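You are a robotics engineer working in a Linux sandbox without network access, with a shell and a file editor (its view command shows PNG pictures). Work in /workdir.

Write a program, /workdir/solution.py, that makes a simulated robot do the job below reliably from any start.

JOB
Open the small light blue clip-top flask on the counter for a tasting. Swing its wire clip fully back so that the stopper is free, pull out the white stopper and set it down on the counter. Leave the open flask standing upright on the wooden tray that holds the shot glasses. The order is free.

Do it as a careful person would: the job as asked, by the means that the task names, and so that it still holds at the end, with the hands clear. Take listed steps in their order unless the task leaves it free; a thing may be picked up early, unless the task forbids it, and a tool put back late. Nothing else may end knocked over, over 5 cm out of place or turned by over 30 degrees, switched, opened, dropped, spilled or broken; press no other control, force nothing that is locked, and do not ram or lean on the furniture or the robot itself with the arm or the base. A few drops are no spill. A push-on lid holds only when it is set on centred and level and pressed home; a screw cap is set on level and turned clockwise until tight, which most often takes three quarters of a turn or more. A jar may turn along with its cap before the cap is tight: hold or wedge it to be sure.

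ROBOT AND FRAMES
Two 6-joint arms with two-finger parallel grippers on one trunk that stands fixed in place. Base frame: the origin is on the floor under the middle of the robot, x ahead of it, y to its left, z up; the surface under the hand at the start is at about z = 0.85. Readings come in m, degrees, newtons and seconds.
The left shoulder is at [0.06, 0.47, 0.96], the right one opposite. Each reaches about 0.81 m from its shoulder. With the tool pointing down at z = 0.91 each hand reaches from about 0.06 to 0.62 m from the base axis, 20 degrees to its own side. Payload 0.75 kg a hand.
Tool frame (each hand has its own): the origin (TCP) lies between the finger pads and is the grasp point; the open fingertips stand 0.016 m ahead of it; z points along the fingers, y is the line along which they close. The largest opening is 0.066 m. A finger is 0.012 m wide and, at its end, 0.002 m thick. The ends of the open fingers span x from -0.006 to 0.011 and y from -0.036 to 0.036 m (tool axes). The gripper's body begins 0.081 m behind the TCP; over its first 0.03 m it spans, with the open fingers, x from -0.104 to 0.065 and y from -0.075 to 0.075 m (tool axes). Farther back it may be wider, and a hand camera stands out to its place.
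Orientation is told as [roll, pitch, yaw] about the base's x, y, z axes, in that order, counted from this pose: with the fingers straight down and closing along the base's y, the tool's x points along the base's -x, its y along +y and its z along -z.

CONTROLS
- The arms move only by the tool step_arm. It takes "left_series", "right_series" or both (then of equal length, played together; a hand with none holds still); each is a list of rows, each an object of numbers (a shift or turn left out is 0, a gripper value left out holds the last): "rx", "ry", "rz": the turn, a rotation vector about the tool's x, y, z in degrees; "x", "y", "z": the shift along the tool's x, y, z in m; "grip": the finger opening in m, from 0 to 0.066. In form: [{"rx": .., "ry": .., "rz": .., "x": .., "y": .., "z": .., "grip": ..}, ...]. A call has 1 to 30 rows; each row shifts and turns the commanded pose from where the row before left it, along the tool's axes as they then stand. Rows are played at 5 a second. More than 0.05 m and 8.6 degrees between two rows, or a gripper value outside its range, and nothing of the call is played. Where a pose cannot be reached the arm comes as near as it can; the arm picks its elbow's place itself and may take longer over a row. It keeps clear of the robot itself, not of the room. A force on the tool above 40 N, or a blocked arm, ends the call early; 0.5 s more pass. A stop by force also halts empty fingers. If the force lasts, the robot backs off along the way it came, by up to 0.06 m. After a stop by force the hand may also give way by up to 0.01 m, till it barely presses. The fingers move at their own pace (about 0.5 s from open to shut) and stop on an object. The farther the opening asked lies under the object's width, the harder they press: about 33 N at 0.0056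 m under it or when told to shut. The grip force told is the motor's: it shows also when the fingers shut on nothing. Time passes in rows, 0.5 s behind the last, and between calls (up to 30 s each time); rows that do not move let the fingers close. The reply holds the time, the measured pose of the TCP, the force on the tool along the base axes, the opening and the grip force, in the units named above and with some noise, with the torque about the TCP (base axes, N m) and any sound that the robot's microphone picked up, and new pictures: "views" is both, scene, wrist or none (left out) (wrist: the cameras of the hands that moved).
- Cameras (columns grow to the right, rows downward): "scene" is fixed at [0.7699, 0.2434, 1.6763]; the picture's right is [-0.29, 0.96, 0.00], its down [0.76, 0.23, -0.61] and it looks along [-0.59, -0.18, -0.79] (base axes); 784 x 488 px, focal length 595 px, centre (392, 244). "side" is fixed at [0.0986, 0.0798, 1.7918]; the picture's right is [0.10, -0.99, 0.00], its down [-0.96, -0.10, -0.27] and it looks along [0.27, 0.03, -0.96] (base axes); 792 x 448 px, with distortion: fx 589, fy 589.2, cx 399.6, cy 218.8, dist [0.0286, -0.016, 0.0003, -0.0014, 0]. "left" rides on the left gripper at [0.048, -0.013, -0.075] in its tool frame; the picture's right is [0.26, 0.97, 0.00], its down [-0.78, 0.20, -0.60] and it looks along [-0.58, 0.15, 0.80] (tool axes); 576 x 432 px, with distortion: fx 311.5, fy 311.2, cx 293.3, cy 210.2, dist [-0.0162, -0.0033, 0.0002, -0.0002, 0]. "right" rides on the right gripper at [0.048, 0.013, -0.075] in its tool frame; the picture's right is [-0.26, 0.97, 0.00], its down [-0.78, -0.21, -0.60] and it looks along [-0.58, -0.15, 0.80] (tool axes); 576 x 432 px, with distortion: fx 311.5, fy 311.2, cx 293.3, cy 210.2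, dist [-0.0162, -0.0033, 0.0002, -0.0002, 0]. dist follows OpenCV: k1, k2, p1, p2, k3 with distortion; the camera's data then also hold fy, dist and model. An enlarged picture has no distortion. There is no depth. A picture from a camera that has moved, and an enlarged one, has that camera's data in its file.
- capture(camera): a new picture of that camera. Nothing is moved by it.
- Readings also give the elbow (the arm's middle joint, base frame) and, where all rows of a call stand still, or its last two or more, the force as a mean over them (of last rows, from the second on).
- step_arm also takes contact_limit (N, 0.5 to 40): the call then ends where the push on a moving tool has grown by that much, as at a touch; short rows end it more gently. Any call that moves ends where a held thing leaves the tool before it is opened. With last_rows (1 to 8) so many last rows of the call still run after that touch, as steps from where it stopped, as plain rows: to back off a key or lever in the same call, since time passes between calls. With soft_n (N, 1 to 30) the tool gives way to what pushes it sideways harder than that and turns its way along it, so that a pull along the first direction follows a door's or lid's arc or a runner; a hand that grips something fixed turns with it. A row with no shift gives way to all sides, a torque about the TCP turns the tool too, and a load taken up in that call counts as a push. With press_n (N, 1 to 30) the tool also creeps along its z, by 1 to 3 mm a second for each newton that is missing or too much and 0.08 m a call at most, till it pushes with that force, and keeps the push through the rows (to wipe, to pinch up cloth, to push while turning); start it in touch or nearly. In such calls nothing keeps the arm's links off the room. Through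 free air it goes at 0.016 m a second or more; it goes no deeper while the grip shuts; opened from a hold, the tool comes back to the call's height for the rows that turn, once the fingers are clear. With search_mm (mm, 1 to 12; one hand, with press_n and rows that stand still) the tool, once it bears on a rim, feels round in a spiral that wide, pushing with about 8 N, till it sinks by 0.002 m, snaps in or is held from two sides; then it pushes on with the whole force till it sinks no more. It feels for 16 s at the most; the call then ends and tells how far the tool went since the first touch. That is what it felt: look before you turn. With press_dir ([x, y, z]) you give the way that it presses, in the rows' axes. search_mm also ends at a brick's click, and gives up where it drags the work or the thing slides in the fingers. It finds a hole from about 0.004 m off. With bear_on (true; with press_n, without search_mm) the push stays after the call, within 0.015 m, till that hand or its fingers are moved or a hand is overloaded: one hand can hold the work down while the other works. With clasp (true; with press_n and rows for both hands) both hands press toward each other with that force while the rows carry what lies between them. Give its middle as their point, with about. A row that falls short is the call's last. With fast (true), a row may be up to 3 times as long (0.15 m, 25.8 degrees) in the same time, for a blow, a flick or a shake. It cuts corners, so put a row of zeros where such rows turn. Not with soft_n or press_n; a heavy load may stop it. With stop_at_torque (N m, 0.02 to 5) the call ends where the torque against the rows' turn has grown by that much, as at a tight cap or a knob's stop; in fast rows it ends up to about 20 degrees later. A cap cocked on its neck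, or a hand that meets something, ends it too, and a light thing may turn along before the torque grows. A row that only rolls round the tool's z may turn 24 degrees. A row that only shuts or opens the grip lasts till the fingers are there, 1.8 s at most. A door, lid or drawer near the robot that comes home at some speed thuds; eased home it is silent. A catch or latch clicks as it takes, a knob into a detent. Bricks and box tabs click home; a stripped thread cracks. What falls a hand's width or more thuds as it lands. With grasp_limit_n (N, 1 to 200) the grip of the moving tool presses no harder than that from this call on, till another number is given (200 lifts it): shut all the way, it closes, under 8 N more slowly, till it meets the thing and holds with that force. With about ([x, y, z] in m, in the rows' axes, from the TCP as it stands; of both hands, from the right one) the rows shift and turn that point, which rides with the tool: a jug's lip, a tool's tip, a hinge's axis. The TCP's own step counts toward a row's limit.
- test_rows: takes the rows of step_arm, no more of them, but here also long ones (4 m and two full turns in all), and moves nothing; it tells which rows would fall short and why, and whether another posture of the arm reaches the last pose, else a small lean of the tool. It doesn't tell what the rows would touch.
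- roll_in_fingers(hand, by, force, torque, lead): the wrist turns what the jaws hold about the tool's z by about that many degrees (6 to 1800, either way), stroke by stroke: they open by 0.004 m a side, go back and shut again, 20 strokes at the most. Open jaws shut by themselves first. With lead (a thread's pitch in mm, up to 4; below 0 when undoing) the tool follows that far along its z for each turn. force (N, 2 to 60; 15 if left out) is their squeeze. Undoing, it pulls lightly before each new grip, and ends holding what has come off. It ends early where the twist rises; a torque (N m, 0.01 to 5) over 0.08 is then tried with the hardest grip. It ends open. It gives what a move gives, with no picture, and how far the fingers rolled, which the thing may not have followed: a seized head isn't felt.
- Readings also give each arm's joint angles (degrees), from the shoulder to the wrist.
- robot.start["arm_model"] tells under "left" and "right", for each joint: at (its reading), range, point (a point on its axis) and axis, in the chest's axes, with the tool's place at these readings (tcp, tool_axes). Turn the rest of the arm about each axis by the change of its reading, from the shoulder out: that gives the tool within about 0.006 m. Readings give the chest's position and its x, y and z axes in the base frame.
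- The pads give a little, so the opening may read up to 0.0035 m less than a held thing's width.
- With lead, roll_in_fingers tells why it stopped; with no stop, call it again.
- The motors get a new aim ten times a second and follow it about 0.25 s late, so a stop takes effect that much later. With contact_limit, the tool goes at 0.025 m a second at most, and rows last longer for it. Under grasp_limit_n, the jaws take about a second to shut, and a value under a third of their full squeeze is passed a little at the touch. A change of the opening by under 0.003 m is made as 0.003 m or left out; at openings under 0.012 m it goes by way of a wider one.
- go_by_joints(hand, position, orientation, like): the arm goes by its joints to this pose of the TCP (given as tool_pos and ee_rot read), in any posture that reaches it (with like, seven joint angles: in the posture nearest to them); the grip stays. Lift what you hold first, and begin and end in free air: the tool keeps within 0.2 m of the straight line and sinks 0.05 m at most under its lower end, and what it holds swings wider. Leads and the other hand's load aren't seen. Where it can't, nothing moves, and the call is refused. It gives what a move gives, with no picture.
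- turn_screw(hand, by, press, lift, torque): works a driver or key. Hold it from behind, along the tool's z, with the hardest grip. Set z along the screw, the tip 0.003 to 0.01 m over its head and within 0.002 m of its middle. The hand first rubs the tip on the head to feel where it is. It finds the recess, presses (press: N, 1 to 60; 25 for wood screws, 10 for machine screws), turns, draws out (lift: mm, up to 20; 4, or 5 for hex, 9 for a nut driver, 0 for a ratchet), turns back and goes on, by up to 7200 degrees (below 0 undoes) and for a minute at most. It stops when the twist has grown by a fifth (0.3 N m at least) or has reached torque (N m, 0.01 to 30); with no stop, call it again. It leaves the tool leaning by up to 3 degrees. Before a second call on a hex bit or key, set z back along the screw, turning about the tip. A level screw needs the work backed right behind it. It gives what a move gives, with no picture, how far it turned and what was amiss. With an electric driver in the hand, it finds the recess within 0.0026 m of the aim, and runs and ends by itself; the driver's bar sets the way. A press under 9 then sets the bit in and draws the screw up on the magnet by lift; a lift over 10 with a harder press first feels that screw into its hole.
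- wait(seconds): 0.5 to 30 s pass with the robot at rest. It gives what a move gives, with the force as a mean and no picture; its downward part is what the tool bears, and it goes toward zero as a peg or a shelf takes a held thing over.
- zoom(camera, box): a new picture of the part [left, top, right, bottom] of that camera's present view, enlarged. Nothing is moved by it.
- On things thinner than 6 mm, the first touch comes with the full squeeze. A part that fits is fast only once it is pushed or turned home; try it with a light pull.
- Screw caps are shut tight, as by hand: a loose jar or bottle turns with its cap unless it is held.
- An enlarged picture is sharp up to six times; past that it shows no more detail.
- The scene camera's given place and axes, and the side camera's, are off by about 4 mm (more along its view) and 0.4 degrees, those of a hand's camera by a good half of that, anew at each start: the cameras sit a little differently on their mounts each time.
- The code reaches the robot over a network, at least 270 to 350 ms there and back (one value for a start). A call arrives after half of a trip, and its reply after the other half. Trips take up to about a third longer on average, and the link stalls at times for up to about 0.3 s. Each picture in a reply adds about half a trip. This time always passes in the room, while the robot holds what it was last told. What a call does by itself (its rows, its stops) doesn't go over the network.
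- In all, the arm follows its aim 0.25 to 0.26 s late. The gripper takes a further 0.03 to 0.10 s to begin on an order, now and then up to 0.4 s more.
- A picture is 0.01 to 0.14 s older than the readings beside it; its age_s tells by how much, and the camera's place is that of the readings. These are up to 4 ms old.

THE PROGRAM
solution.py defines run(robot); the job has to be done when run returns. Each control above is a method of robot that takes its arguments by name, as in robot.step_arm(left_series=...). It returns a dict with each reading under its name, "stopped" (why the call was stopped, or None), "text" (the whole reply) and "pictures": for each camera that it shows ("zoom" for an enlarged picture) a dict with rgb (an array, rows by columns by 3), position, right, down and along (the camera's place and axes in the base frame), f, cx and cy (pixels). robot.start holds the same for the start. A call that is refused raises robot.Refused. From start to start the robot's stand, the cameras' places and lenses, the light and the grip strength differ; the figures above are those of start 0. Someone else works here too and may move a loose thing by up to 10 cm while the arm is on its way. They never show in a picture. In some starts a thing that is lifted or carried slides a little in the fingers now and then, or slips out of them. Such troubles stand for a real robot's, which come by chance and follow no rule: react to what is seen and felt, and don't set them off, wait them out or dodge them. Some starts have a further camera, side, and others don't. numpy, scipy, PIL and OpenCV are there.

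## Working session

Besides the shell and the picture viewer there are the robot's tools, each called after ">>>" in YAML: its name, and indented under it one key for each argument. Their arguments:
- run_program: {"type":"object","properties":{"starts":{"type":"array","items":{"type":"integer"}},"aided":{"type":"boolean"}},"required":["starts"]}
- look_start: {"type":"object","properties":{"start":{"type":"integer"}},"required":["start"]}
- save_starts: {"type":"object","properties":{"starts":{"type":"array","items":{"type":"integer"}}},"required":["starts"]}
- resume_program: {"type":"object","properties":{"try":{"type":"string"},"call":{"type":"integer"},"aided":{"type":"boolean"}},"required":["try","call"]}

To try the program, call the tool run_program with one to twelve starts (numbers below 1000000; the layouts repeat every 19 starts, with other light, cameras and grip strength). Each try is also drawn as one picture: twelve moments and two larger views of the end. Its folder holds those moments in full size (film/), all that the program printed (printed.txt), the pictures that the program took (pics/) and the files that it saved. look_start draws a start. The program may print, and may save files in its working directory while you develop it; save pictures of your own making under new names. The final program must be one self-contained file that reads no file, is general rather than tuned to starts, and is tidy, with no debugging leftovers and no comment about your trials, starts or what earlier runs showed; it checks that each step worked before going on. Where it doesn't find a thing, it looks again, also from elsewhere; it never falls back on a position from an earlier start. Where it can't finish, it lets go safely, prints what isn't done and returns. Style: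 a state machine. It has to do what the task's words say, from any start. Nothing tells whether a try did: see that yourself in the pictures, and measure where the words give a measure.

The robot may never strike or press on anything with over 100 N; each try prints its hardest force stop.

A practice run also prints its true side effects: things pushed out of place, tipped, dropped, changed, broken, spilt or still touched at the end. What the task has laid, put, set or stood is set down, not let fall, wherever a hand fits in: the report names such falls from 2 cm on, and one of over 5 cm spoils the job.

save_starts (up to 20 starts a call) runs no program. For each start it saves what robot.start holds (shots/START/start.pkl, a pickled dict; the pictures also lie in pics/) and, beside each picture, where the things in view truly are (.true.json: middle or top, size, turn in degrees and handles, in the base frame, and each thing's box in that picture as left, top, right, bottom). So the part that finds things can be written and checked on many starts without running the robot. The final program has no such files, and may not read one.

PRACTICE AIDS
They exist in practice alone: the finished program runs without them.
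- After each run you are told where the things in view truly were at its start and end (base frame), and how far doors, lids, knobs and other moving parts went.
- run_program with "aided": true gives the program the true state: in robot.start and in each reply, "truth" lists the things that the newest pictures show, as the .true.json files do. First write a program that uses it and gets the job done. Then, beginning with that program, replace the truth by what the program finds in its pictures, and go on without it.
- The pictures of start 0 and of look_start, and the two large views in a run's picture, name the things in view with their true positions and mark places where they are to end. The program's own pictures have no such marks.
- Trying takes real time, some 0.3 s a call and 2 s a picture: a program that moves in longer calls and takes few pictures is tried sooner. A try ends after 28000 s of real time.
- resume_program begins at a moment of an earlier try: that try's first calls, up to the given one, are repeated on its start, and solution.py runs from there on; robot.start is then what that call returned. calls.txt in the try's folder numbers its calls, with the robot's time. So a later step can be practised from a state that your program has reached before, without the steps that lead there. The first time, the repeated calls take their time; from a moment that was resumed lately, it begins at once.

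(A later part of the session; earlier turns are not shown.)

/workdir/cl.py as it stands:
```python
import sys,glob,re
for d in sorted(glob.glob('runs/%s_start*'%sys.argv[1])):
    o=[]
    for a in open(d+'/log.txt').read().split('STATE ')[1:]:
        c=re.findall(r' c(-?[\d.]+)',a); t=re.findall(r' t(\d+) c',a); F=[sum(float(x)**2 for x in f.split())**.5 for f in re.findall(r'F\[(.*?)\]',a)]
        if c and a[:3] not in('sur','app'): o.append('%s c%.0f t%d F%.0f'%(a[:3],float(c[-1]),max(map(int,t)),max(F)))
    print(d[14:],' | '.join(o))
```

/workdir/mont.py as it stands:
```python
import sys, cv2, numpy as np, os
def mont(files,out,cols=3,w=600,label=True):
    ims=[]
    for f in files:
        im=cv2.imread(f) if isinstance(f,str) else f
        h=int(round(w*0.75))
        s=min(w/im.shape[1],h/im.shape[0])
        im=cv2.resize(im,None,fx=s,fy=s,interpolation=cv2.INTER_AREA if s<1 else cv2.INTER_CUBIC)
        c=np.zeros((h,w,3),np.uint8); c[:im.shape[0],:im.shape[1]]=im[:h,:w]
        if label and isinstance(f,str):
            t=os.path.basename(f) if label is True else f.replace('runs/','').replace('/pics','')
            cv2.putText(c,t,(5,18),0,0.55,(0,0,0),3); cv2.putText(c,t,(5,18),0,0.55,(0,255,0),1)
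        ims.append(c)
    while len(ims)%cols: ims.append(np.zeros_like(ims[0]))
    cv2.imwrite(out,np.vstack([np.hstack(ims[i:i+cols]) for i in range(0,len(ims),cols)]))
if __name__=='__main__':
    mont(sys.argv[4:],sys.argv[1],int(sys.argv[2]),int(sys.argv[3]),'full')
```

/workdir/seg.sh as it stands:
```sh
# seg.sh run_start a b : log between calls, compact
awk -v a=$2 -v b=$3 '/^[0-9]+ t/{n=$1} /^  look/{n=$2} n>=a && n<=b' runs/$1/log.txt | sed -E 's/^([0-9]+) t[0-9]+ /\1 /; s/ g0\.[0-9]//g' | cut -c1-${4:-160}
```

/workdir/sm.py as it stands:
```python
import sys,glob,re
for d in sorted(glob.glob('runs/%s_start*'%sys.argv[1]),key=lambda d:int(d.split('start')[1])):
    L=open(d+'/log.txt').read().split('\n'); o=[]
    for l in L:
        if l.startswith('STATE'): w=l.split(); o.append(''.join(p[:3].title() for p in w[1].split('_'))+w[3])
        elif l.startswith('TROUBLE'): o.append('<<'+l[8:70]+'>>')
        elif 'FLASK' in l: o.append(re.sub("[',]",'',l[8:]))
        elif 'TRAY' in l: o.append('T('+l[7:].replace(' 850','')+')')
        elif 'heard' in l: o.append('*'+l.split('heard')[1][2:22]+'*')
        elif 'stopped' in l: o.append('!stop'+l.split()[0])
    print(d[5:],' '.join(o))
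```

>>> run_program:
  starts: [49,50,51,52,53,54,55,56]
  aided: true

```text
start 49: the program ran to its end; ended at 313 s after 204 calls; force stops 0; side effects: none; picture: runs/045_start49/film.png
truly, at the start (base frame, m): wire clip middle [0.44, -0.06, 0.988], turned to 0.0 degrees (shut 0.0, open 85.0); blue clip top flask middle [0.436, -0.06, 0.92], turned -90.0 degrees; wooden tray middle [0.48, 0.2, 0.881], turned -90.0 degrees; bottle stopper middle [0.44, -0.06, 0.991], turned -90.0 degrees; shot glass middle [0.44, 0.31, 0.889], turned -90.0 degrees; shot glass middle [0.54, 0.31, 0.889], turned -90.0 degrees; certificate card middle [0.58, -0.36, 0.85], its own corners [[0.549, -0.293, 0.85], [0.536, -0.419, 0.85], [0.611, -0.427, 0.85], [0.624, -0.301, 0.85]], 100% lying open
truly, at the end (base frame, m): wire clip middle [0.441, 0.118, 0.975], turned to 85.0 degrees (shut 0.0, open 85.0); blue clip top flask middle [0.46, 0.125, 0.929], turned -71.0 degrees; wooden tray middle [0.48, 0.2, 0.881], turned -90.0 degrees; shot glass middle [0.44, 0.31, 0.889], turned -90.0 degrees; shot glass middle [0.54, 0.31, 0.889], turned -90.0 degrees; bottle stopper middle [0.41, -0.051, 0.858], turned -76.0 degrees; certificate card middle [0.58, -0.36, 0.85], its own corners [[0.549, -0.293, 0.85], [0.536, -0.419, 0.85], [0.611, -0.427, 0.85], [0.624, -0.301, 0.85]], 100% lying open
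truly, parts that move: wire clip turns from 0 (shut) to 85 (open) degrees: 0 at the start, 0 to 85 on the way, 85 at the end

start 50: the program ran to its end; ended at 380 s after 246 calls; force stops 0; side effects: none; picture: runs/045_start50/film.png
truly, at the start (base frame, m): wire clip middle [0.44, -0.06, 0.988], turned to 0.0 degrees (shut 0.0, open 85.0); blue clip top flask middle [0.436, -0.06, 0.92], turned -90.0 degrees; wooden tray middle [0.48, 0.2, 0.881], turned -90.0 degrees; bottle stopper middle [0.44, -0.06, 0.991], turned -90.0 degrees; shot glass middle [0.44, 0.31, 0.889], turned -90.0 degrees; shot glass middle [0.54, 0.31, 0.889], turned -90.0 degrees
truly, at the end (base frame, m): wire clip middle [0.426, 0.122, 0.975], turned to 85.0 degrees (shut 0.0, open 85.0); blue clip top flask middle [0.445, 0.129, 0.929], turned -72.0 degrees; wooden tray middle [0.48, 0.2, 0.881], turned -90.0 degrees; shot glass middle [0.44, 0.31, 0.889], turned -90.0 degrees; shot glass middle [0.54, 0.31, 0.889], turned -90.0 degrees; bottle stopper middle [0.419, -0.065, 0.858], turned -78.0 degrees; certificate card middle [0.58, -0.36, 0.85], its own corners [[0.549, -0.293, 0.85], [0.535, -0.419, 0.85], [0.611, -0.427, 0.85], [0.624, -0.301, 0.85]], 100% lying open; top base unit drawer middle [0.479, -0.405, 0.735], slid to 0.0 (shut 0.0, open 0.475)
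truly, parts that move: wire clip turns from 0 (shut) to 85 (open) degrees: 0 at the start, 0 to 85 on the way, 85 at the end; top base unit drawer slides from 0 (shut) to 475 (open) mm: 0 at the start, 0 to 0 on the way, 0 at the end; second base unit drawer slides from 0 (shut) to 475 (open) mm: 0 at the start, 0 to 0 on the way, 0 at the end

start 51: the program ran to its end; ended at 289 s after 196 calls; force stops 0; side effects: none; picture: runs/045_start51/film.png
truly, at the start (base frame, m): wire clip middle [0.44, -0.06, 0.988], turned to 0.0 degrees (shut 0.0, open 85.0); blue clip top flask middle [0.436, -0.06, 0.92], turned -90.0 degrees; wooden tray middle [0.48, 0.2, 0.881], turned -90.0 degrees; bottle stopper middle [0.44, -0.06, 0.991], turned -90.0 degrees; shot glass middle [0.44, 0.31, 0.889], turned -90.0 degrees; shot glass middle [0.54, 0.31, 0.889], turned -90.0 degrees
truly, at the end (base frame, m): wire clip middle [0.424, 0.125, 0.975], turned to 85.0 degrees (shut 0.0, open 85.0); blue clip top flask middle [0.444, 0.131, 0.929], turned -73.0 degrees; wooden tray middle [0.48, 0.2, 0.881], turned -90.0 degrees; shot glass middle [0.44, 0.31, 0.889], turned -90.0 degrees; shot glass middle [0.54, 0.31, 0.889], turned -90.0 degrees; bottle stopper middle [0.398, -0.058, 0.858], turned -77.0 degrees; certificate card middle [0.58, -0.36, 0.85], its own corners [[0.549, -0.293, 0.85], [0.535, -0.419, 0.85], [0.611, -0.427, 0.85], [0.624, -0.301, 0.85]], 100% lying open
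truly, parts that move: wire clip turns from 0 (shut) to 85 (open) degrees: 0 at the start, 0 to 85 on the way, 85 at the end; top base unit drawer slides from 0 (shut) to 475 (open) mm: 0 at the start, 0 to 0 on the way, 0 at the end

start 52: the program ran to its end; ended at 298 s after 202 calls; force stops 0; side effects: none; picture: runs/045_start52/film.png
truly, at the start (base frame, m): wire clip middle [0.44, -0.06, 0.988], turned to 0.0 degrees (shut 0.0, open 85.0); blue clip top flask middle [0.436, -0.06, 0.92], turned -90.0 degrees; wooden tray middle [0.48, 0.2, 0.881], turned -90.0 degrees; bottle stopper middle [0.44, -0.06, 0.991], turned -90.0 degrees; shot glass middle [0.44, 0.31, 0.889], turned -90.0 degrees; shot glass middle [0.54, 0.31, 0.889], turned -90.0 degrees
truly, at the end (base frame, m): wire clip middle [0.425, 0.124, 0.975], turned to 85.0 degrees (shut 0.0, open 85.0); blue clip top flask middle [0.444, 0.13, 0.929], turned -71.0 degrees; wooden tray middle [0.48, 0.2, 0.881], turned -90.0 degrees; shot glass middle [0.44, 0.31, 0.889], turned -90.0 degrees; shot glass middle [0.54, 0.31, 0.889], turned -90.0 degrees; bottle stopper middle [0.42, -0.048, 0.858], turned -77.0 degrees; certificate card middle [0.58, -0.36, 0.85], its own corners [[0.549, -0.293, 0.85], [0.536, -0.419, 0.85], [0.611, -0.427, 0.85], [0.624, -0.301, 0.85]], 100% lying open; top base unit drawer middle [0.479, -0.405, 0.735], slid to 0.0 (shut 0.0, open 0.475)
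truly, parts that move: wire clip turns from 0 (shut) to 85 (open) degrees: 0 at the start, 0 to 85 on the way, 85 at the end; top base unit drawer slides from 0 (shut) to 475 (open) mm: 0 at the start, 0 to 0 on the way, 0 at the end; second base unit drawer slides from 0 (shut) to 475 (open) mm: 0 at the start, 0 to 0 on the way, 0 at the end

start 53: the program ran to its end; ended at 892 s after 599 calls; force stops 0; side effects: none; picture: runs/045_start53/film.png
truly, at the start (base frame, m): wire clip middle [0.44, -0.06, 0.988], turned to 0.0 degrees (shut 0.0, open 85.0); blue clip top flask middle [0.436, -0.06, 0.92], turned -90.0 degrees; wooden tray middle [0.48, 0.2, 0.881], turned -90.0 degrees; bottle stopper middle [0.44, -0.06, 0.991], turned -90.0 degrees; shot glass middle [0.44, 0.31, 0.889], turned -90.0 degrees; shot glass middle [0.54, 0.31, 0.889], turned -90.0 degrees
truly, at the end (base frame, m): wire clip middle [0.385, -0.072, 0.967], turned to 81.6 degrees (shut 0.0, open 85.0); blue clip top flask middle [0.405, -0.074, 0.92], turned -95.0 degrees; wooden tray middle [0.487, 0.183, 0.881], turned -87.0 degrees; bottle stopper middle [0.408, -0.074, 0.991], turned -95.0 degrees; shot glass middle [0.442, 0.292, 0.889], turned -88.0 degrees; shot glass middle [0.541, 0.297, 0.889], turned -87.0 degrees; certificate card middle [0.58, -0.36, 0.85], its own corners [[0.549, -0.293, 0.85], [0.536, -0.419, 0.85], [0.611, -0.427, 0.85], [0.624, -0.301, 0.85]], 100% lying open; top base unit drawer middle [0.479, -0.405, 0.735], slid to 0.0 (shut 0.0, open 0.475)
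truly, parts that move: wire clip turns from 0 (shut) to 85 (open) degrees: 0 at the start, 0 to 85 on the way, 81.6 at the end; top base unit drawer slides from 0 (shut) to 475 (open) mm: 0 at the start, 0 to 0 on the way, 0 at the end; base unit door turns from 0 (shut) to 108 (open) degrees: 0 at the start, 0 to 0 on the way, 0 at the end
Not finished (it found no way there; nothing moved): the stopper is not out; the stopper is not seen set down on the counter; the open flask is not left standing on the tray

start 54: the program ran to its end; ended at 297 s after 204 calls; force stops 0; side effects: none; picture: runs/045_start54/film.png
truly, at the start (base frame, m): wire clip middle [0.44, -0.06, 0.988], turned to 0.0 degrees (shut 0.0, open 85.0); blue clip top flask middle [0.436, -0.06, 0.92], turned -90.0 degrees; wooden tray middle [0.48, 0.2, 0.881], turned -90.0 degrees; bottle stopper middle [0.44, -0.06, 0.991], turned -90.0 degrees; shot glass middle [0.44, 0.31, 0.889], turned -90.0 degrees; shot glass middle [0.54, 0.31, 0.889], turned -90.0 degrees
truly, at the end (base frame, m): wire clip middle [0.426, 0.132, 0.977], turned to 79.4 degrees (shut 0.0, open 85.0); blue clip top flask middle [0.444, 0.141, 0.929], turned -62.0 degrees; wooden tray middle [0.48, 0.2, 0.881], turned -90.0 degrees; shot glass middle [0.44, 0.31, 0.889], turned -90.0 degrees; shot glass middle [0.54, 0.31, 0.889], turned -90.0 degrees; bottle stopper middle [0.395, -0.038, 0.858], turned -70.0 degrees; certificate card middle [0.58, -0.36, 0.85], its own corners [[0.549, -0.293, 0.85], [0.536, -0.419, 0.85], [0.611, -0.427, 0.85], [0.624, -0.301, 0.85]], 100% lying open; top base unit drawer middle [0.479, -0.405, 0.735], slid to 0.0 (shut 0.0, open 0.475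)
truly, parts that move: wire clip turns from 0 (shut) to 85 (open) degrees: 0 at the start, 0 to 85 on the way, 79.4 at the end; top base unit drawer slides from 0 (shut) to 475 (open) mm: 0 at the start, 0 to 0 on the way, 0 at the end; base unit door turns from 0 (shut) to 108 (open) degrees: 0 at the start, 0 to 0 on the way, 0 at the end

start 55: the program ran to its end; ended at 309 s after 213 calls; force stops 0; side effects: none; picture: runs/045_start55/film.png
truly, at the start (base frame, m): wire clip middle [0.44, -0.06, 0.988], turned to 0.0 degrees (shut 0.0, open 85.0); blue clip top flask middle [0.436, -0.06, 0.92], turned -90.0 degrees; wooden tray middle [0.48, 0.2, 0.881], turned -90.0 degrees; bottle stopper middle [0.44, -0.06, 0.991], turned -90.0 degrees; shot glass middle [0.44, 0.31, 0.889], turned -90.0 degrees; shot glass middle [0.54, 0.31, 0.889], turned -90.0 degrees; certificate card middle [0.58, -0.36, 0.85], its own corners [[0.549, -0.293, 0.85], [0.536, -0.419, 0.85], [0.611, -0.427, 0.85], [0.624, -0.301, 0.85]], 100% lying open
truly, at the end (base frame, m): wire clip middle [0.429, 0.119, 0.975], turned to 84.5 degrees (shut 0.0, open 85.0); blue clip top flask middle [0.447, 0.128, 0.929], turned -66.0 degrees; wooden tray middle [0.48, 0.2, 0.881], turned -90.0 degrees; shot glass middle [0.44, 0.31, 0.889], turned -90.0 degrees; shot glass middle [0.54, 0.31, 0.889], turned -90.0 degrees; bottle stopper middle [0.392, -0.04, 0.858], turned -68.0 degrees; certificate card middle [0.58, -0.36, 0.85], its own corners [[0.549, -0.293, 0.85], [0.536, -0.419, 0.85], [0.611, -0.427, 0.85], [0.624, -0.301, 0.85]], 100% lying open
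truly, parts that move: wire clip turns from 0 (shut) to 85 (open) degrees: 0 at the start, 0 to 85 on the way, 84.5 at the end

start 56: the program ran to its end; ended at 288 s after 196 calls; force stops 0; side effects: none; picture: runs/045_start56/film.png
truly, at the start (base frame, m): wire clip middle [0.44, -0.06, 0.988], turned to 0.0 degrees (shut 0.0, open 85.0); blue clip top flask middle [0.436, -0.06, 0.92], turned -90.0 degrees; wooden tray middle [0.48, 0.2, 0.881], turned -90.0 degrees; bottle stopper middle [0.44, -0.06, 0.991], turned -90.0 degrees; shot glass middle [0.44, 0.31, 0.889], turned -90.0 degrees; shot glass middle [0.54, 0.31, 0.889], turned -90.0 degrees
truly, at the end (base frame, m): wire clip middle [0.429, 0.121, 0.975], turned to 84.6 degrees (shut 0.0, open 85.0); blue clip top flask middle [0.448, 0.127, 0.929], turned -71.0 degrees; wooden tray middle [0.48, 0.2, 0.881], turned -90.0 degrees; shot glass middle [0.44, 0.31, 0.889], turned -90.0 degrees; shot glass middle [0.54, 0.31, 0.889], turned -90.0 degrees; bottle stopper middle [0.388, -0.045, 0.858], turned -75.0 degrees; certificate card middle [0.58, -0.36, 0.85], its own corners [[0.549, -0.293, 0.85], [0.536, -0.419, 0.85], [0.611, -0.427, 0.85], [0.624, -0.301, 0.85]], 100% lying open
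truly, parts that move: wire clip turns from 0 (shut) to 85 (open) degrees: 0 at the start, 0 to 85 on the way, 84.6 at the end; top base unit drawer slides from 0 (shut) to 475 (open) mm: 0 at the start, 0 to 0 on the way, 0 at the end
```

```bash
cd /workdir && python3 sm.py 045; python3 cl.py 045
```

```text
045_start49 Sur0 T(488 198 0) (439 -60 850 -179 t0 34 82 52) App6 (439 -60 850 -178 t0 34 82 52) HolNec17 Pre27 RelCat33 HolBod68 SwiCli83 Car108 T(484 198 0) SteFla134 PulSto150 *pop* LaySto173 LeaFla195
045_start50 Sur0 T(476 198 0) (439 -67 850 180 t0 52 78 48) App6 (439 -67 850 180 t0 52 78 48) HolNec17 Pre27 RelCat33 HolBod68 SwiCli84 SwiCli107 Car126 T(478 198 0) SteFla154 PulSto191 *pop* LaySto215 LeaFla237
045_start51 Sur0 T(484 198 0) (440 -57 850 179 t0 43 64 42) App6 (440 -57 850 179 t0 43 63 42) HolNec17 Pre27 RelCat33 HolBod61 SwiCli78 Car100 T(482 198 0) SteFla125 PulSto141 *pop* LaySto165 LeaFla187
045_start52 Sur0 T(480 202 0) (443 -60 850 -180 t0 49 82 49) App6 (443 -60 850 -180 t0 49 82 48) HolNec17 Pre27 RelCat33 HolBod68 SwiCli84 Car108 T(480 202 0) SteFla134 PulSto150 *pop* LaySto171 LeaFla193
045_start53 Sur0 T(482 202 0) (445 -61 850 -179 t0 48 80 46) App6 (445 -61 850 -180 t0 48 80 46) HolNec17 Pre27 RelCat33 HolBod68 SwiCli83 Car108 T(484 202 0) SteFla133 <<steady_flask the left camera does not make out the clip>> Rec141 Sur148 T(482 200 0) (484 107 847 41 t76 74 83 2) StaUp154 <<stand_up the left hand does not get to its place at the flask>> Rec185 Sur189 T(482 200 0) (485 106 847 41 t76 74 84 1) StaUp195 <<stand_up the left hand does not get to its place at the flask>> Rec226 Sur230 T(484 196 0) (489 102 847 41 t76 73 84 1) StaUp236 <<stand_up the left hand does not get to its place at the flask>> Rec267 Sur271 T(486 194 0) (492 98 847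 43 t76 73 84 1) StaUp277 <<stand_up the left hand does not get to its place at the flask>> Rec308 Sur312 T(488 192 3) (494 96 847 44 t77 73 84 1) StaUp318 <<stand_up the left hand does not get to its place at the flask>> Rec349 Sur353 T(490 190 3) (496 94 847 45 t77 72 84 1) StaUp359 <<stand_up the left hand does not get to its place at the flask>> Rec390 Sur394 T(490 188 3) (498 92 847 46 t77 72 84 1) StaUp400 TurOnTra400 !stop436 Sur457 T(490 186 3) (520 111 860 -33 t83 81 39 4) StaUp463 <<stand_up it found no way there; nothing moved>> Rec487 Sur542 T(488 186 3) (475 146 849 -53 t77 75 78 2) StaUp548
045_start54 Sur0 T(480 206 0) (438 -57 850 -180 t0 50 80 45) App6 (438 -57 850 -180 t0 50 80 45) HolNec17 Pre33 RelCat39 HolBod69 SwiCli88 Car113 T(480 204 0) SteFla138 !stop151 PulSto155 *pop* LaySto176 LeaFla195
045_start55 Sur0 T(486 198 0) (438 -67 850 178 t0 30 76 47) App6 (438 -66 850 180 t0 28 76 46) HolNec17 Pre29 RelCat35 HolBod75 SwiCli91 Car118 T(486 198 0) SteFla143 PulSto159 *pop* LaySto185 LeaFla204
045_start56 Sur0 T(486 198 0) (433 -57 850 179 t0 35 73 37) App6 (433 -57 850 179 t0 35 73 37) HolNec17 Pre28 RelCat34 HolBod61 SwiCli78 Car104 T(486 198 0) SteFla130 PulSto147 *pop* LaySto166 LeaFla187
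49 hol c0 t0 F21 | pre c0 t0 F11 | rel c15 t6 F36 | hol c15 t4 F20 | swi c85 t1 F20 | car c85 t3 F19 | ste c85 t2 F15 | pul c85 t1 F20 | lay c85 t1 F10 | lea c85 t1 F16
50 hol c0 t0 F20 | pre c0 t0 F9 | rel c16 t5 F24 | hol c16 t0 F21 | swi c76 t1 F23 | swi c85 t1 F23 | car c85 t3 F23 | ste c85 t2 F18 | pul c85 t1 F22 | lay c85 t1 F12 | lea c85 t1 F17
51 hol c0 t1 F24 | pre c0 t1 F9 | rel c15 t2 F30 | hol c15 t2 F23 | swi c85 t1 F23 | car c85 t1 F21 | ste c85 t1 F18 | pul c85 t1 F24 | lay c85 t1 F13 | lea c85 t1 F17
52 hol c0 t1 F23 | pre c0 t1 F9 | rel c16 t4 F28 | hol c15 t4 F21 | swi c85 t1 F20 | car c85 t1 F25 | ste c85 t1 F17 | pul c85 t1 F19 | lay c85 t1 F12 | lea c85 t3 F16
53 hol c0 t1 F22 | pre c0 t1 F9 | rel c15 t5 F28 | hol c15 t2 F20 | swi c85 t3 F20 | car c85 t1 F22 | ste c84 t23 F17 | rec c81 t74 F9 | sta c81 t74 F26 | rec c81 t74 F31 | sta c81 t74 F28 | rec c82 t74 F24 | sta c82 t74 F29 | rec c82 t74 F33 | sta c82 t74 F28 | rec c82 t74 F33 | sta c82 t74 F30 | rec c82 t74 F31 | sta c82 t74 F29 | rec c82 t74 F29 | tur c82 t90 F30 | sta c82 t90 F18 | rec c82 t90 F13 | sta c82 t75 F18
54 hol c0 t1 F25 | pre c0 t0 F13 | rel c17 t3 F29 | hol c14 t4 F20 | swi c85 t1 F21 | car c81 t5 F20 | ste c79 t5 F16 | pul c79 t3 F19 | lay c79 t3 F10 | lea c79 t3 F15
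55 hol c0 t0 F26 | pre c0 t0 F14 | rel c16 t4 F30 | hol c16 t4 F20 | swi c85 t0 F22 | car c85 t1 F21 | ste c84 t1 F17 | pul c84 t0 F21 | lay c84 t0 F11 | lea c84 t0 F16
56 hol c0 t0 F19 | pre c0 t0 F15 | rel c16 t5 F26 | hol c15 t4 F20 | swi c85 t0 F23 | car c85 t2 F22 | ste c84 t2 F15 | pul c84 t1 F21 | lay c84 t1 F10 | lea c85 t1 F14
```

View /workdir/runs/045_start53/film.png

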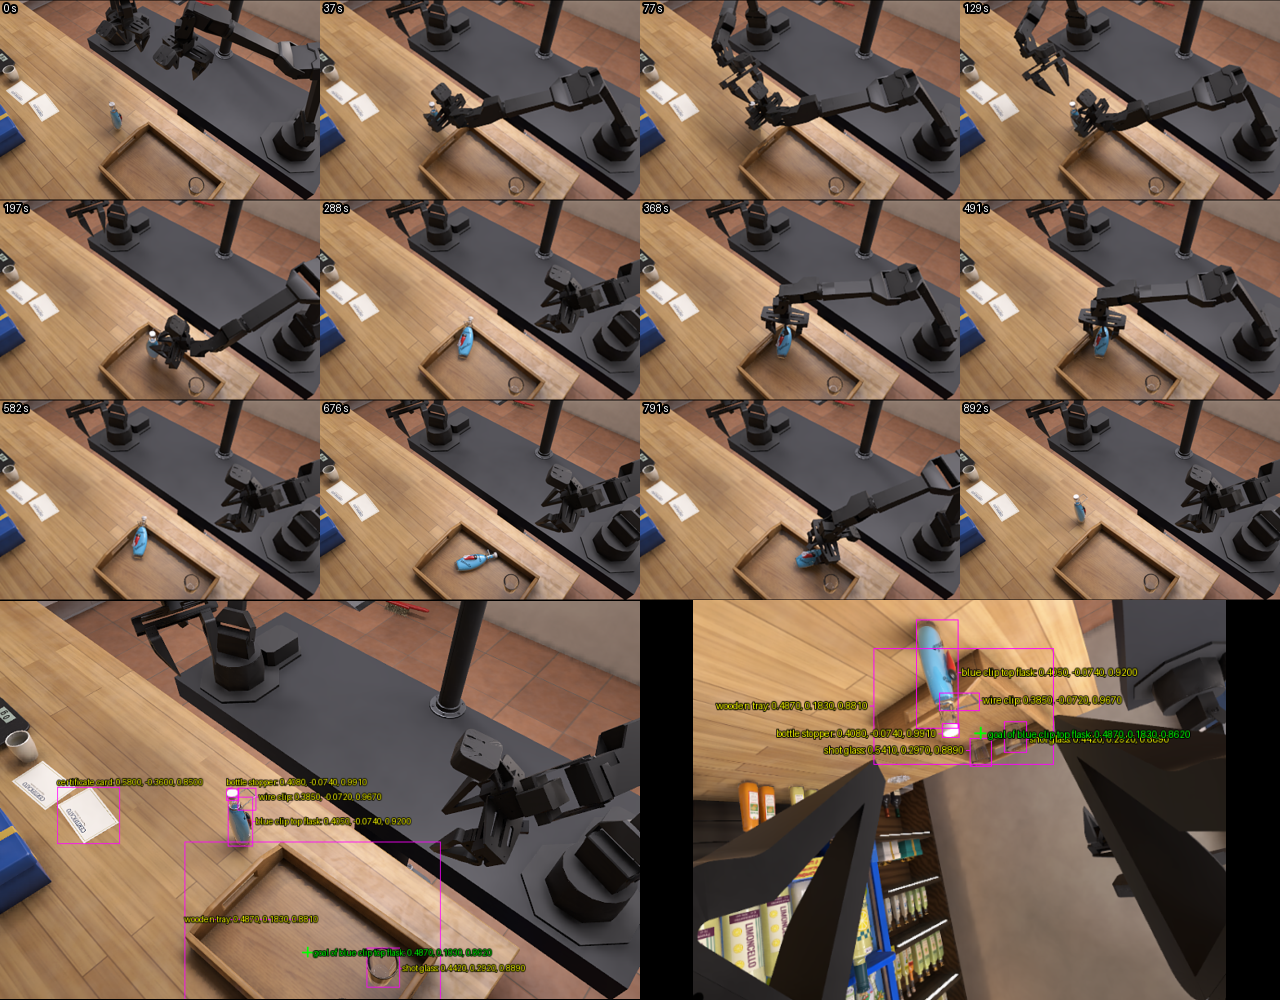

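```bash
cd /workdir && sh seg.sh 045_start53 104 147 190
```

```text
104 R2 [388 -75 976] j(97 50 48 -83) F[-0 -3 10] w39.6 | f[443 -56 921] y-84 t3 c85.0 s[448 -53 992] 3 
105 R2 [388 -75 976] j(98 50 48 -84) F[4 -0 13] w39.6 | f[443 -56 921] y-84 t3 c85.0 s[448 -53 992] 3 
106 R7 [434 -95 1018] j(84 44 59 -77) F[-15 -7 -4] w40.3 | f[441 -58 920] y-84 t1 c85.0 s[444 -56 992] 1 
  look 108 r d [5.0 6.1 -0.9] r [-1.6 1.0 1.7] m 57 72 49 clip 83 tool [8.5 42.2 174.4] h-94
STATE carry call 108
109 R7 [419 -151 1073] j(88 43 67 -77) F[16 9 3] w40.3 | f[441 -58 920] y-84 t1 c85.0 s[444 -56 992] 1 
110 GO right 302 -267 1111 j 22 -27 0 115 31 67 -54 
  SIGHT 443 -57 850
113 L9 [436 -51 1019] j(76 62 34 -76) F[-1 1 -11] w25.9 g29.7 | f[436 -57 1000] y-85 t1 c85.0 s[439 -56 1072] 1 
  look 115 l d [-1.2 3.3 -1.3] r [0.3 0.4 0.0] m 73 45 10 clip 83 tool [-0.0 -5.8 93.5] h99
116 L2 [439 -54 1022] j(74 62 34 -75) F[-14 17 -2] w25.9 g28.7 | f[438 -60 1003] y-85 t1 c85.0 s[441 -59 1074] 1 
117 L17 [434 132 1026] j(112 81 33 -99) F[14 -10 -2] w25.9 g29.9 | f[436 127 1005] y-73 t1 c85.0 s[438 129 1077] 1 
  TRAY 484 202 850 0
120 L5 [434 134 985] j(116 92 32 -113) F[3 -0 4] w25.9 g29.7 | f[435 128 965] y-72 t1 c85.0 s[437 130 1036] 1 
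  look 122 l d [0.0 0.1 0.0] r [-0.5 -0.4 0.1] m 80 43 13 clip 83 tool [0.3 -6.2 93.5] h99
123 L3 [435 134 964] j(117 97 32 -119) F[1 -2 5] w25.9 g29.2 | f[436 129 944] y-72 t1 c85.0 s[438 130 1015] 1 
124 L2 [435 134 962] j(117 98 32 -120) F[3 -2 6] w25.9 g29.8 | f[437 129 941] y-72 t1 c85.0 s[439 130 1012] 1 
125 L2 [435 134 958] j(118 98 32 -121) F[3 -3 5] w25.9 g29.7 | f[437 129 937] y-72 t1 c85.0 s[439 130 1009] 1 
126 L2 [435 134 956] j(118 99 33 -122) F[3 -3 5] w25.9 g29.9 | f[436 129 935] y-72 t1 c85.0 s[438 130 1007] 1 
127 L2 [435 134 952] j(118 100 33 -123) F[2 -3 4] w25.9 g29.3 | f[437 129 931] y-72 t1 c85.0 s[439 130 1003] 1 
128 L2 [436 134 950] j(118 101 33 -124) F[4 -3 5] w25.9 g29.5 | f[437 129 929] y-72 t1 c85.0 s[439 130 1001] 1 
129 L2 [436 134 950] j(118 102 33 -124) F[2 -2 8] w25.9 g29.3 | f[437 128 929] y-72 t1 c85.0 s[439 129 1001] 1 
130 L2 [436 133 950] j(118 103 33 -126) F[2 -1 9] w25.9 g29.9 | f[438 128 929] y-71 t1 c85.0 s[440 129 1001] 1 
131 L2 [436 133 950] j(118 104 33 -126) F[1 -1 10] w25.9 g29.5 | f[438 128 929] y-71 t1 c85.0 s[441 128 1001] 1 
  SIGHT 440 130 859
STATE steady_flask call 133
134 L6 [436 133 950] j(118 104 33 -126) F[-0 -0 -3] w25.9 g29.2 | f[438 128 929] y-71 t1 c85.0 s[441 129 1001] 1 
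135 L2 [436 133 949] j(118 103 33 -125) F[-1 3 -3] w33.8 | f[435 127 929] y-68 t3 c85.0 s[434 127 1001] 3 
136 L2 [437 133 950] j(118 104 33 -125) F[2 -1 0] w65.9 | f[427 123 929] y-68 t11 c84.5 s[419 118 1000] 11 
  look 138 l d [-21.3 -12.9 0.6] r [5.4 -8.0 2.3] m 74 44 12 clip 83 tool [-16.1 -9.4 89.3] h92
139 L3 [417 136 954] j(124 116 25 -142) F[15 -7 -5] w65.9 | f[412 120 926] y-67 t23 c83.9 s[388 112 994] 23 
  look 141 l d [0.0 0.0 0.0] r [0.0 0.0 0.0] m 74 44 12 clip 83 tool [1.3 -18.3 95.9] h98
TROUBLE steady_flask the left camera does not make out the clip
STATE recover call 141
142 L2 [417 136 954] j(124 116 25 -142) F[-2 -1 -2] w65.9 R2 [301 -269 1110] j(115 31 67 -54) F[4 3 2] w40.3 | f[412 120 926] y-65 t23 c83.9 s[388 112 994] 23 
143 R2 [301 -269 1110] j(115 31 67 -54) F[2 1 -0] w40.3 | f[412 120 926] y-65 t23 c83.9 s[388 112 994] 23 
144 R2 [301 -269 1110] j(115 31 67 -54) F[1 1 -0] w48.2 | f[412 120 926] y-65 t23 c83.9 s[388 112 994] 23 
145 R2 [301 -269 1110] j(115 31 67 -54) F[2 1 0] w65.9 | f[412 120 926] y-65 t23 c83.9 s[388 112 994] 23 
146 GO right 302 -269 1110 j 22 -28 0 116 31 66 -54 
147 L11 [374 195 1071] j(126 69 30 -93) F[-1 -3 -8] w65.9 | f[414 75 893] y120 t74 c81.4 s[354 39 910] 74 
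```

```bash
cd /workdir && sh seg.sh 045_start54 109 156 190
```

```text
109 R2 [389 -72 984] j(93 50 54 -82) F[-0 -1 7] w40.0 | f[434 -56 920] y-88 t1 c84.5 s[437 -57 992] 1 
110 R2 [389 -72 983] j(93 50 53 -83) F[2 2 9] w40.0 | f[434 -56 920] y-88 t1 c85.0 s[437 -57 992] 1 
111 R7 [439 -96 1030] j(79 45 66 -77) F[-17 -8 -5] w40.0 | f[434 -57 920] y-88 t1 c85.0 s[437 -57 992] 1 
  look 113 r d [1.8 0.6 0.3] r [0.9 0.8 -0.4] m 65 73 45 clip 85 tool [-0.4 36.2 175.8] h-85
STATE carry call 113
114 R7 [430 -152 1074] j(82 45 73 -78) F[17 9 4] w40.0 | f[434 -57 920] y-88 t1 c85.0 s[437 -57 992] 1 
115 GO right 301 -269 1110 j 22 -28 0 116 32 66 -55 
  SIGHT 436 -52 850
118 L9 [422 -54 1014] j(80 61 28 -74) F[-1 -1 -11] w25.7 g27.1 | f[429 -56 998] y-80 t1 c84.7 s[433 -55 1069] 1 
  look 120 l d [-1.3 1.7 -0.5] r [-1.1 0.8 0.1] m 69 54 12 clip 85 tool [0.7 -8.9 93.8] h101
121 L2 [425 -54 1019] j(78 57 29 -71) F[-2 1 -10] w25.7 g26.4 | f[432 -56 1003] y-81 t1 c84.7 s[434 -56 1075] 1 
122 L17 [425 130 1022] j(115 79 26 -98) F[14 -11 -4] w25.6 g32.7 | f[434 129 997] y-67 t2 c81.2 s[438 128 1069] 2 
  TRAY 480 204 850 0
125 L5 [426 131 982] j(118 95 26 -114) F[1 -2 3] w25.6 g32.3 | f[436 131 957] y-66 t3 c81.2 s[440 129 1029] 3 
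  look 127 l d [2.6 -1.7 -7.9] r [-1.3 -0.4 0.2] m 77 57 14 clip 85 tool [2.4 -12.5 102.0] h101
128 L3 [424 134 970] j(119 95 25 -115) F[1 -2 5] w25.6 g32.4 | f[435 135 945] y-66 t4 c81.2 s[439 131 1016] 4 
129 L2 [425 134 968] j(119 96 25 -116) F[3 1 4] w25.6 g33.1 | f[435 134 943] y-66 t4 c81.2 s[439 131 1014] 4 
130 L2 [425 134 964] j(119 97 25 -118) F[3 -1 4] w25.6 g32.5 | f[435 134 939] y-66 t4 c81.2 s[440 131 1010] 4 
131 L2 [425 134 961] j(120 98 25 -119) F[3 0 5] w25.6 g32.8 | f[436 134 936] y-66 t4 c81.2 s[440 131 1008] 4 
132 L2 [425 134 958] j(120 99 25 -120) F[2 -1 4] w25.6 g32.8 | f[436 135 933] y-66 t4 c81.2 s[440 131 1004] 4 
133 L2 [426 134 955] j(120 100 25 -121) F[2 -2 4] w25.6 g32.6 | f[437 135 930] y-66 t4 c81.2 s[441 131 1001] 4 
134 L2 [426 134 955] j(120 101 26 -122) F[1 -1 6] w25.6 g32.2 | f[437 134 930] y-66 t4 c81.2 s[441 131 1001] 4 
135 L2 [427 133 955] j(120 102 26 -123) F[2 -2 9] w25.6 g32.6 | f[438 134 930] y-66 t5 c81.2 s[442 130 1001] 5 
136 L2 [427 132 955] j(120 104 26 -125) F[2 -2 10] w25.6 g32.9 | f[438 133 930] y-66 t5 c81.2 s[443 129 1001] 5 
  SIGHT 442 132 859
STATE steady_flask call 138
139 L5 [427 132 955] j(120 103 26 -124) F[-5 5 -3] w25.6 g32.3 | f[438 133 930] y-66 t5 c81.3 s[443 129 1001] 5 
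140 L2 [426 132 954] j(120 103 26 -124) F[-7 5 -3] w33.7 | f[437 135 930] y-64 t4 c81.0 s[442 133 1001] 4 
141 L2 [428 132 956] j(120 105 26 -126) F[2 2 -0] w65.5 | f[435 134 930] y-61 t4 c79.2 s[438 131 1001] 4 
  look 143 l d [-4.0 0.1 0.9] r [2.7 0.7 4.1] m 81 59 33 clip 85 tool [-3.4 -8.1 101.9] h97
144 L2 [420 140 951] j(122 103 24 -124) F[14 -7 -4] w65.5 | f[435 139 929] y-60 t0 c79.1 s[439 140 1000] 0 
  look 146 l d [1.0 10.7 0.1] r [-5.0 1.1 -3.6] m 69 42 46 clip 84 tool [5.2 -11.6 97.2] h104
147 L2 [423 138 949] j(121 102 24 -123) F[-11 7 3] w65.5 | f[435 139 929] y-60 t0 c79.1 s[438 140 1000] 0 
148 L2 [425 138 948] j(121 102 24 -123) F[0 -1 3] w65.5 | f[435 139 929] y-60 t0 c79.1 s[438 140 1000] 0 
  look 150 l d [-0.4 -0.6 -0.1] r [0.2 -0.4 0.1] m 70 56 37 clip 84 tool [0.9 -9.2 94.6] h103
151 L2 [425 139 947] j(121 103 24 -124) F[-1 2 0] w25.9 g9.3 | f[436 140 929] y-63 t2 c79.2 s[437 141 1001] 2 stopped in row 1 (left hand): the held thing left the tool; the commanded pose i
152 GO left 425 139 947 j 33 9 0 121 103 24 -124 
153 L2 [425 139 947] j(121 103 24 -124) F[-1 -2 -2] w25.7 g32.3 | f[436 140 930] y-63 t2 c79.2 s[437 141 1001] 2 
154 L2 [426 138 947] j(121 104 24 -126) F[1 -2 7] w25.7 g32.5 | f[437 140 929] y-63 t2 c79.2 s[438 141 1001] 2 
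155 L2 [427 138 947] j(121 106 24 -127) F[-0 -0 9] w25.7 g31.5 | f[438 139 929] y-62 t2 c79.2 s[439 140 1001] 2 
STATE pull_stopper call 155
  SIGHT 439 144 859
```

```bash
cd /workdir && ls runs/045_start53/pics | sed -n 1,200p | tr '\n' ' ' | cut -c1-1500; python3 mont.py tmp/m.png 3 500 runs/045_start53/look122.png runs/045_start53/look138.png runs/045_start53/look141.png runs/045_start54/look127.png runs/045_start54/look143.png runs/045_start54/look146.png; for r in 030 031 032 033 034 035 038; do python3 cl.py $r 2>/dev/null | sed -E 's/ F[0-9]+//g' | grep -oE '^[0-9]+|(car|ste|lea) c[0-9]+ t[0-9]+' | tr '\n' ' '; echo; done
```

```text
000_left.json 000_left.png 000_right.json 000_right.png 000_scene.json 000_scene.png 000_side.json 000_side.png 004_scene.json 004_scene.png 005_side.json 005_side.png 006_zoom.json 006_zoom.png 007_zoom.json 007_zoom.png 011_scene.json 011_scene.png 012_side.json 012_side.png 013_zoom.json 013_zoom.png 014_zoom.json 014_zoom.png 016_left.json 016_left.png 017_zoom.json 017_zoom.png 018_left.json 018_left.png 021_left.json 021_left.png 022_zoom.json 022_zoom.png 024_left.json 024_left.png 026_zoom.json 026_zoom.png 028_left.json 028_left.png 029_zoom.json 029_zoom.png 035_zoom.json 035_zoom.png 036_zoom.json 036_zoom.png 040_right.json 040_right.png 041_zoom.json 041_zoom.png 044_right.json 044_right.png 045_zoom.json 045_zoom.png 048_right.json 048_right.png 049_zoom.json 049_zoom.png 052_right.json 052_right.png 053_zoom.json 053_zoom.png 075_left.json 075_left.png 076_zoom.json 076_zoom.png 083_right.json 083_right.png 085_zoom.json 085_zoom.png 090_left.json 090_left.png 091_zoom.json 091_zoom.png 093_left.json 093_left.png 094_zoom.json 094_zoom.png 097_left.json 097_left.png 098_zoom.json 098_zoom.png 106_right.json 106_right.png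 108_zoom.json 108_zoom.png 131_right.json 131_right.png 132_zoom.json 132_zoom.png 136_zoom.json 136_zoom.png 137_zoom.json 137_zoom.png 139_left.json 139_left.png 140_zoom.json 140_zoom.png 144_scene.json 144_scene.png 145_side.json 145_side.png 147_left.json 147_left.png 148_zoom.json 148_zoom.png 159_zoom.json 159_zoom.png 160_zoom.json 160_
25 
25 car c85 t1 28 car c85 t1 29 car c85 t1 
30 car c83 t2 lea c83 t0 31 car c85 t2 car c85 t4 lea c85 t0 32 car c83 t1 lea c84 t0 car c85 t5 lea c85 t4 
33 car c85 t2 ste c84 t1 lea c84 t0 34 car c85 t2 ste c84 t2 lea c85 t1 35 car c85 t1 ste c85 t2 lea c85 t0 36 car c85 t1 ste c85 t1 lea c85 t0 37 car c85 t1 ste c85 t1 lea c81 t2 38 car c84 t2 ste c84 t2 lea c84 t0 39 car c63 t91 car c85 t3 ste c84 t3 lea c84 t0 40 car c85 t1 ste c83 t2 lea c84 t2 
11 car c85 t2 ste c85 t0 car c84 t3 lea c84 t3 13 car c50 t91 car c82 t3 ste c80 t2 car c77 t4 lea c76 t4 18 car c85 t2 ste c85 t2 3 car c85 t1 ste c84 t1 car c84 t2 lea c84 t2 6 car c41 t84 9 car c56 t92 car c56 t2 ste c56 t1 car c85 t2 ste c85 t1 car c85 t1 lea c85 t1 
41 car c81 t2 ste c81 t2 lea c85 t0 42 car c85 t1 ste c85 t5 lea c85 t0 43 car c85 t1 ste c85 t2 lea c85 t0 44 car c56 t43 car c72 t90 45 car c85 t1 ste c85 t1 lea c85 t0 46 car c84 t2 ste c83 t2 lea c83 t0 
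44 car c85 t8 car c85 t11 car c81 t1 car c85 t2 ste c84 t2 lea c84 t0 47 car c85 t5 ste c85 t5 lea c85 t0 48 car c85 t7 car c85 t4 car c85 t6 car c85 t3 car c84 t2 
```

View /workdir/tmp/m.png

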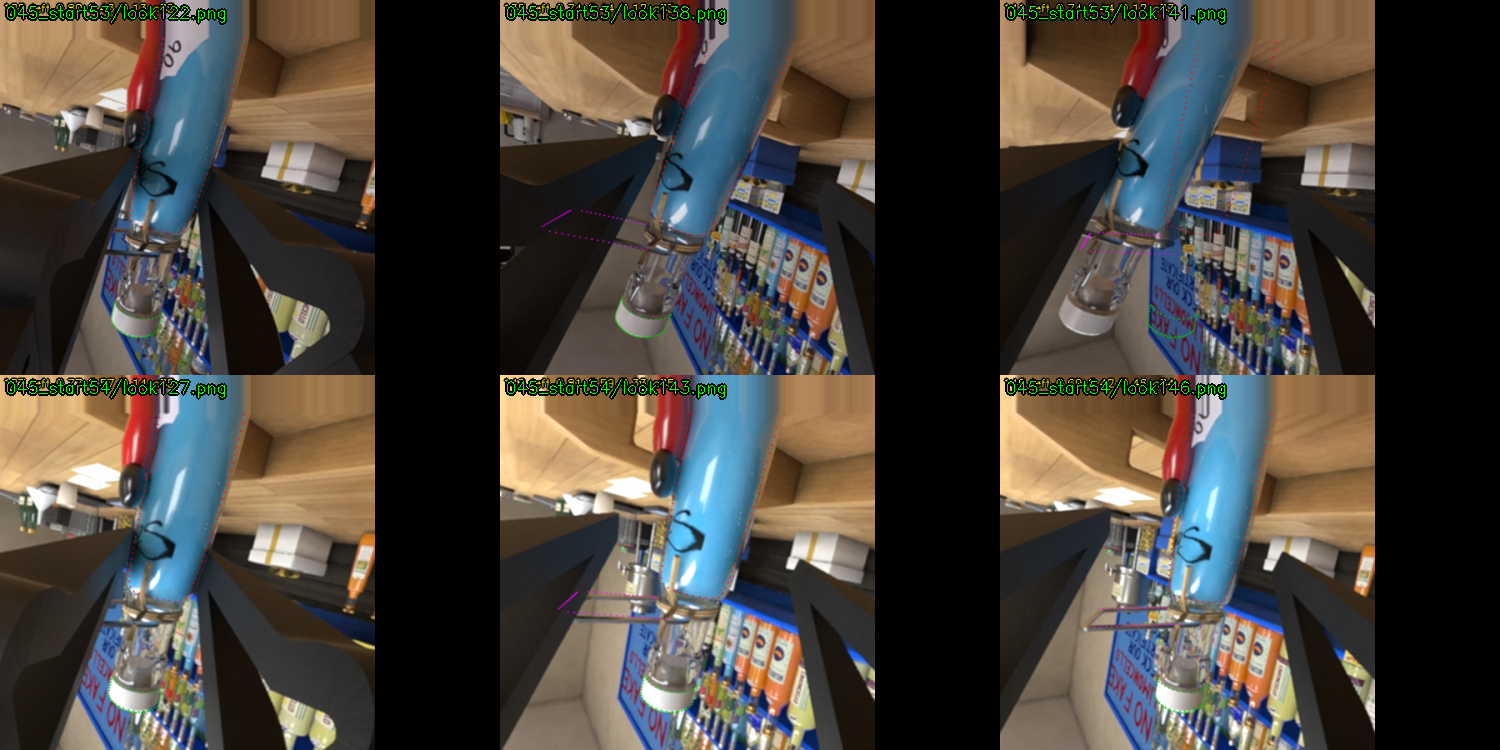

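```bash
cd /workdir && cat t42.py t36.py util.py
```

```text
from t26 import *
import re,multiprocessing as mp
def one(f):
    d,vs,old,tool=L(f); g=d['g']
    arm=types.SimpleNamespace(flask=g,side=d['side'],holding=d["opening"]<0.035)
    job=types.SimpleNamespace(misses=[],parts=(BODY,) if d['out'] else (BODY,STOPPER),clip=g.clip,rig=types.SimpleNamespace(view=lambda c:vs[0],close_up=lambda *a:vs[1]))
    try: fl=Job.look(job,arm,d['spread'],**d['k'])
    except Trouble as e: return f,99,None,0,d['side'],0
    return f,norm(fl.top-old.top)*1000,np.round(fl.match,2),job.clip-old.clip,d['side'],fl.match[STOPPER]
if __name__=='__main__':
    fs=sorted(sum([glob.glob('runs/%s_start*/look*.pkl'%r) for r in sys.argv[1:]],[]))
    R=mp.Pool(2).map(one,fs,8); print(len(R))
    for r in R:
        if r[1]>1.5 or abs(r[3])>3 or (r[4]=='right' and r[5]<.4): print(r[0][5:],'%.1f'%r[1],r[2],'%.0f'%r[3],r[4])
from t26 import *
def replay(f,**over):
    d,vs,old,tool=L(f); g=d['g']
    arm=types.SimpleNamespace(flask=g,side=d['side'],holding=d["opening"]<0.035)
    job=types.SimpleNamespace(parts=(BODY,) if d['out'] else (BODY,STOPPER),clip=g.clip,rig=types.SimpleNamespace(view=lambda c:vs[0],close_up=lambda *a:vs[1]))
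    k={**d['k'],**over}; spread=k.pop('spread',d['spread'])
    try: fl=Job.look(job,arm,spread,**k)
    except Trouble as e: print(e); fl=g
    return fl,vs,g
if __name__=='__main__':
    ims=[]
    for f in sys.argv[1:]:
        r,n=f.split(':'); d,vs,old,tool=L('runs/%s/look%03d.pkl'%(r,int(n))); g=d['g']; parts=(BODY,) if d['out'] else (BODY,STOPPER)
        ims.append(draw(vs[0],g,2,400,'guess'))
        fl=rough_fit(vs[0],Flask(g.pose,g.clip,parts),d['spread'],d['k'].get('reach',.02)); ims.append(draw(vs[0],replace(fl,parts=parts+(WIRE,)),2,400,'rough'))
        fl=fit_flask(vs,fl,d['spread'],(1.5,1,.7,.5,.4)); ims.append(draw(vs[1],replace(fl,parts=parts+(WIRE,)),2,400,'fine'))
        fl=fit_clip(vs,fl); ims.append(draw(vs[1],fl,2,400,'clip'))
    grid(ims,4,'tmp/m.png')
import json, cv2, numpy as np
def load(f):
    f=f.replace('.png','')
    p=json.load(open(f+'.json')); p={k:(np.array(v) if isinstance(v,list) else v) for k,v in p.items()}
    p['rgb']=cv2.imread(f+'.png')[:,:,::-1].copy(); return p
import glob
def src(*pre):
    g={'__name__':'sol'}
    import sys,types; m=types.ModuleType('sol'); sys.modules['sol']=m
    for f in sorted(glob.glob('/workdir/src/*.py')):
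        if not pre or f.split('/')[-1][0] in pre[0]: exec(compile(open(f).read(),f,'exec'),m.__dict__)
    return {k:v for k,v in m.__dict__.items() if not k.startswith('__')}
```

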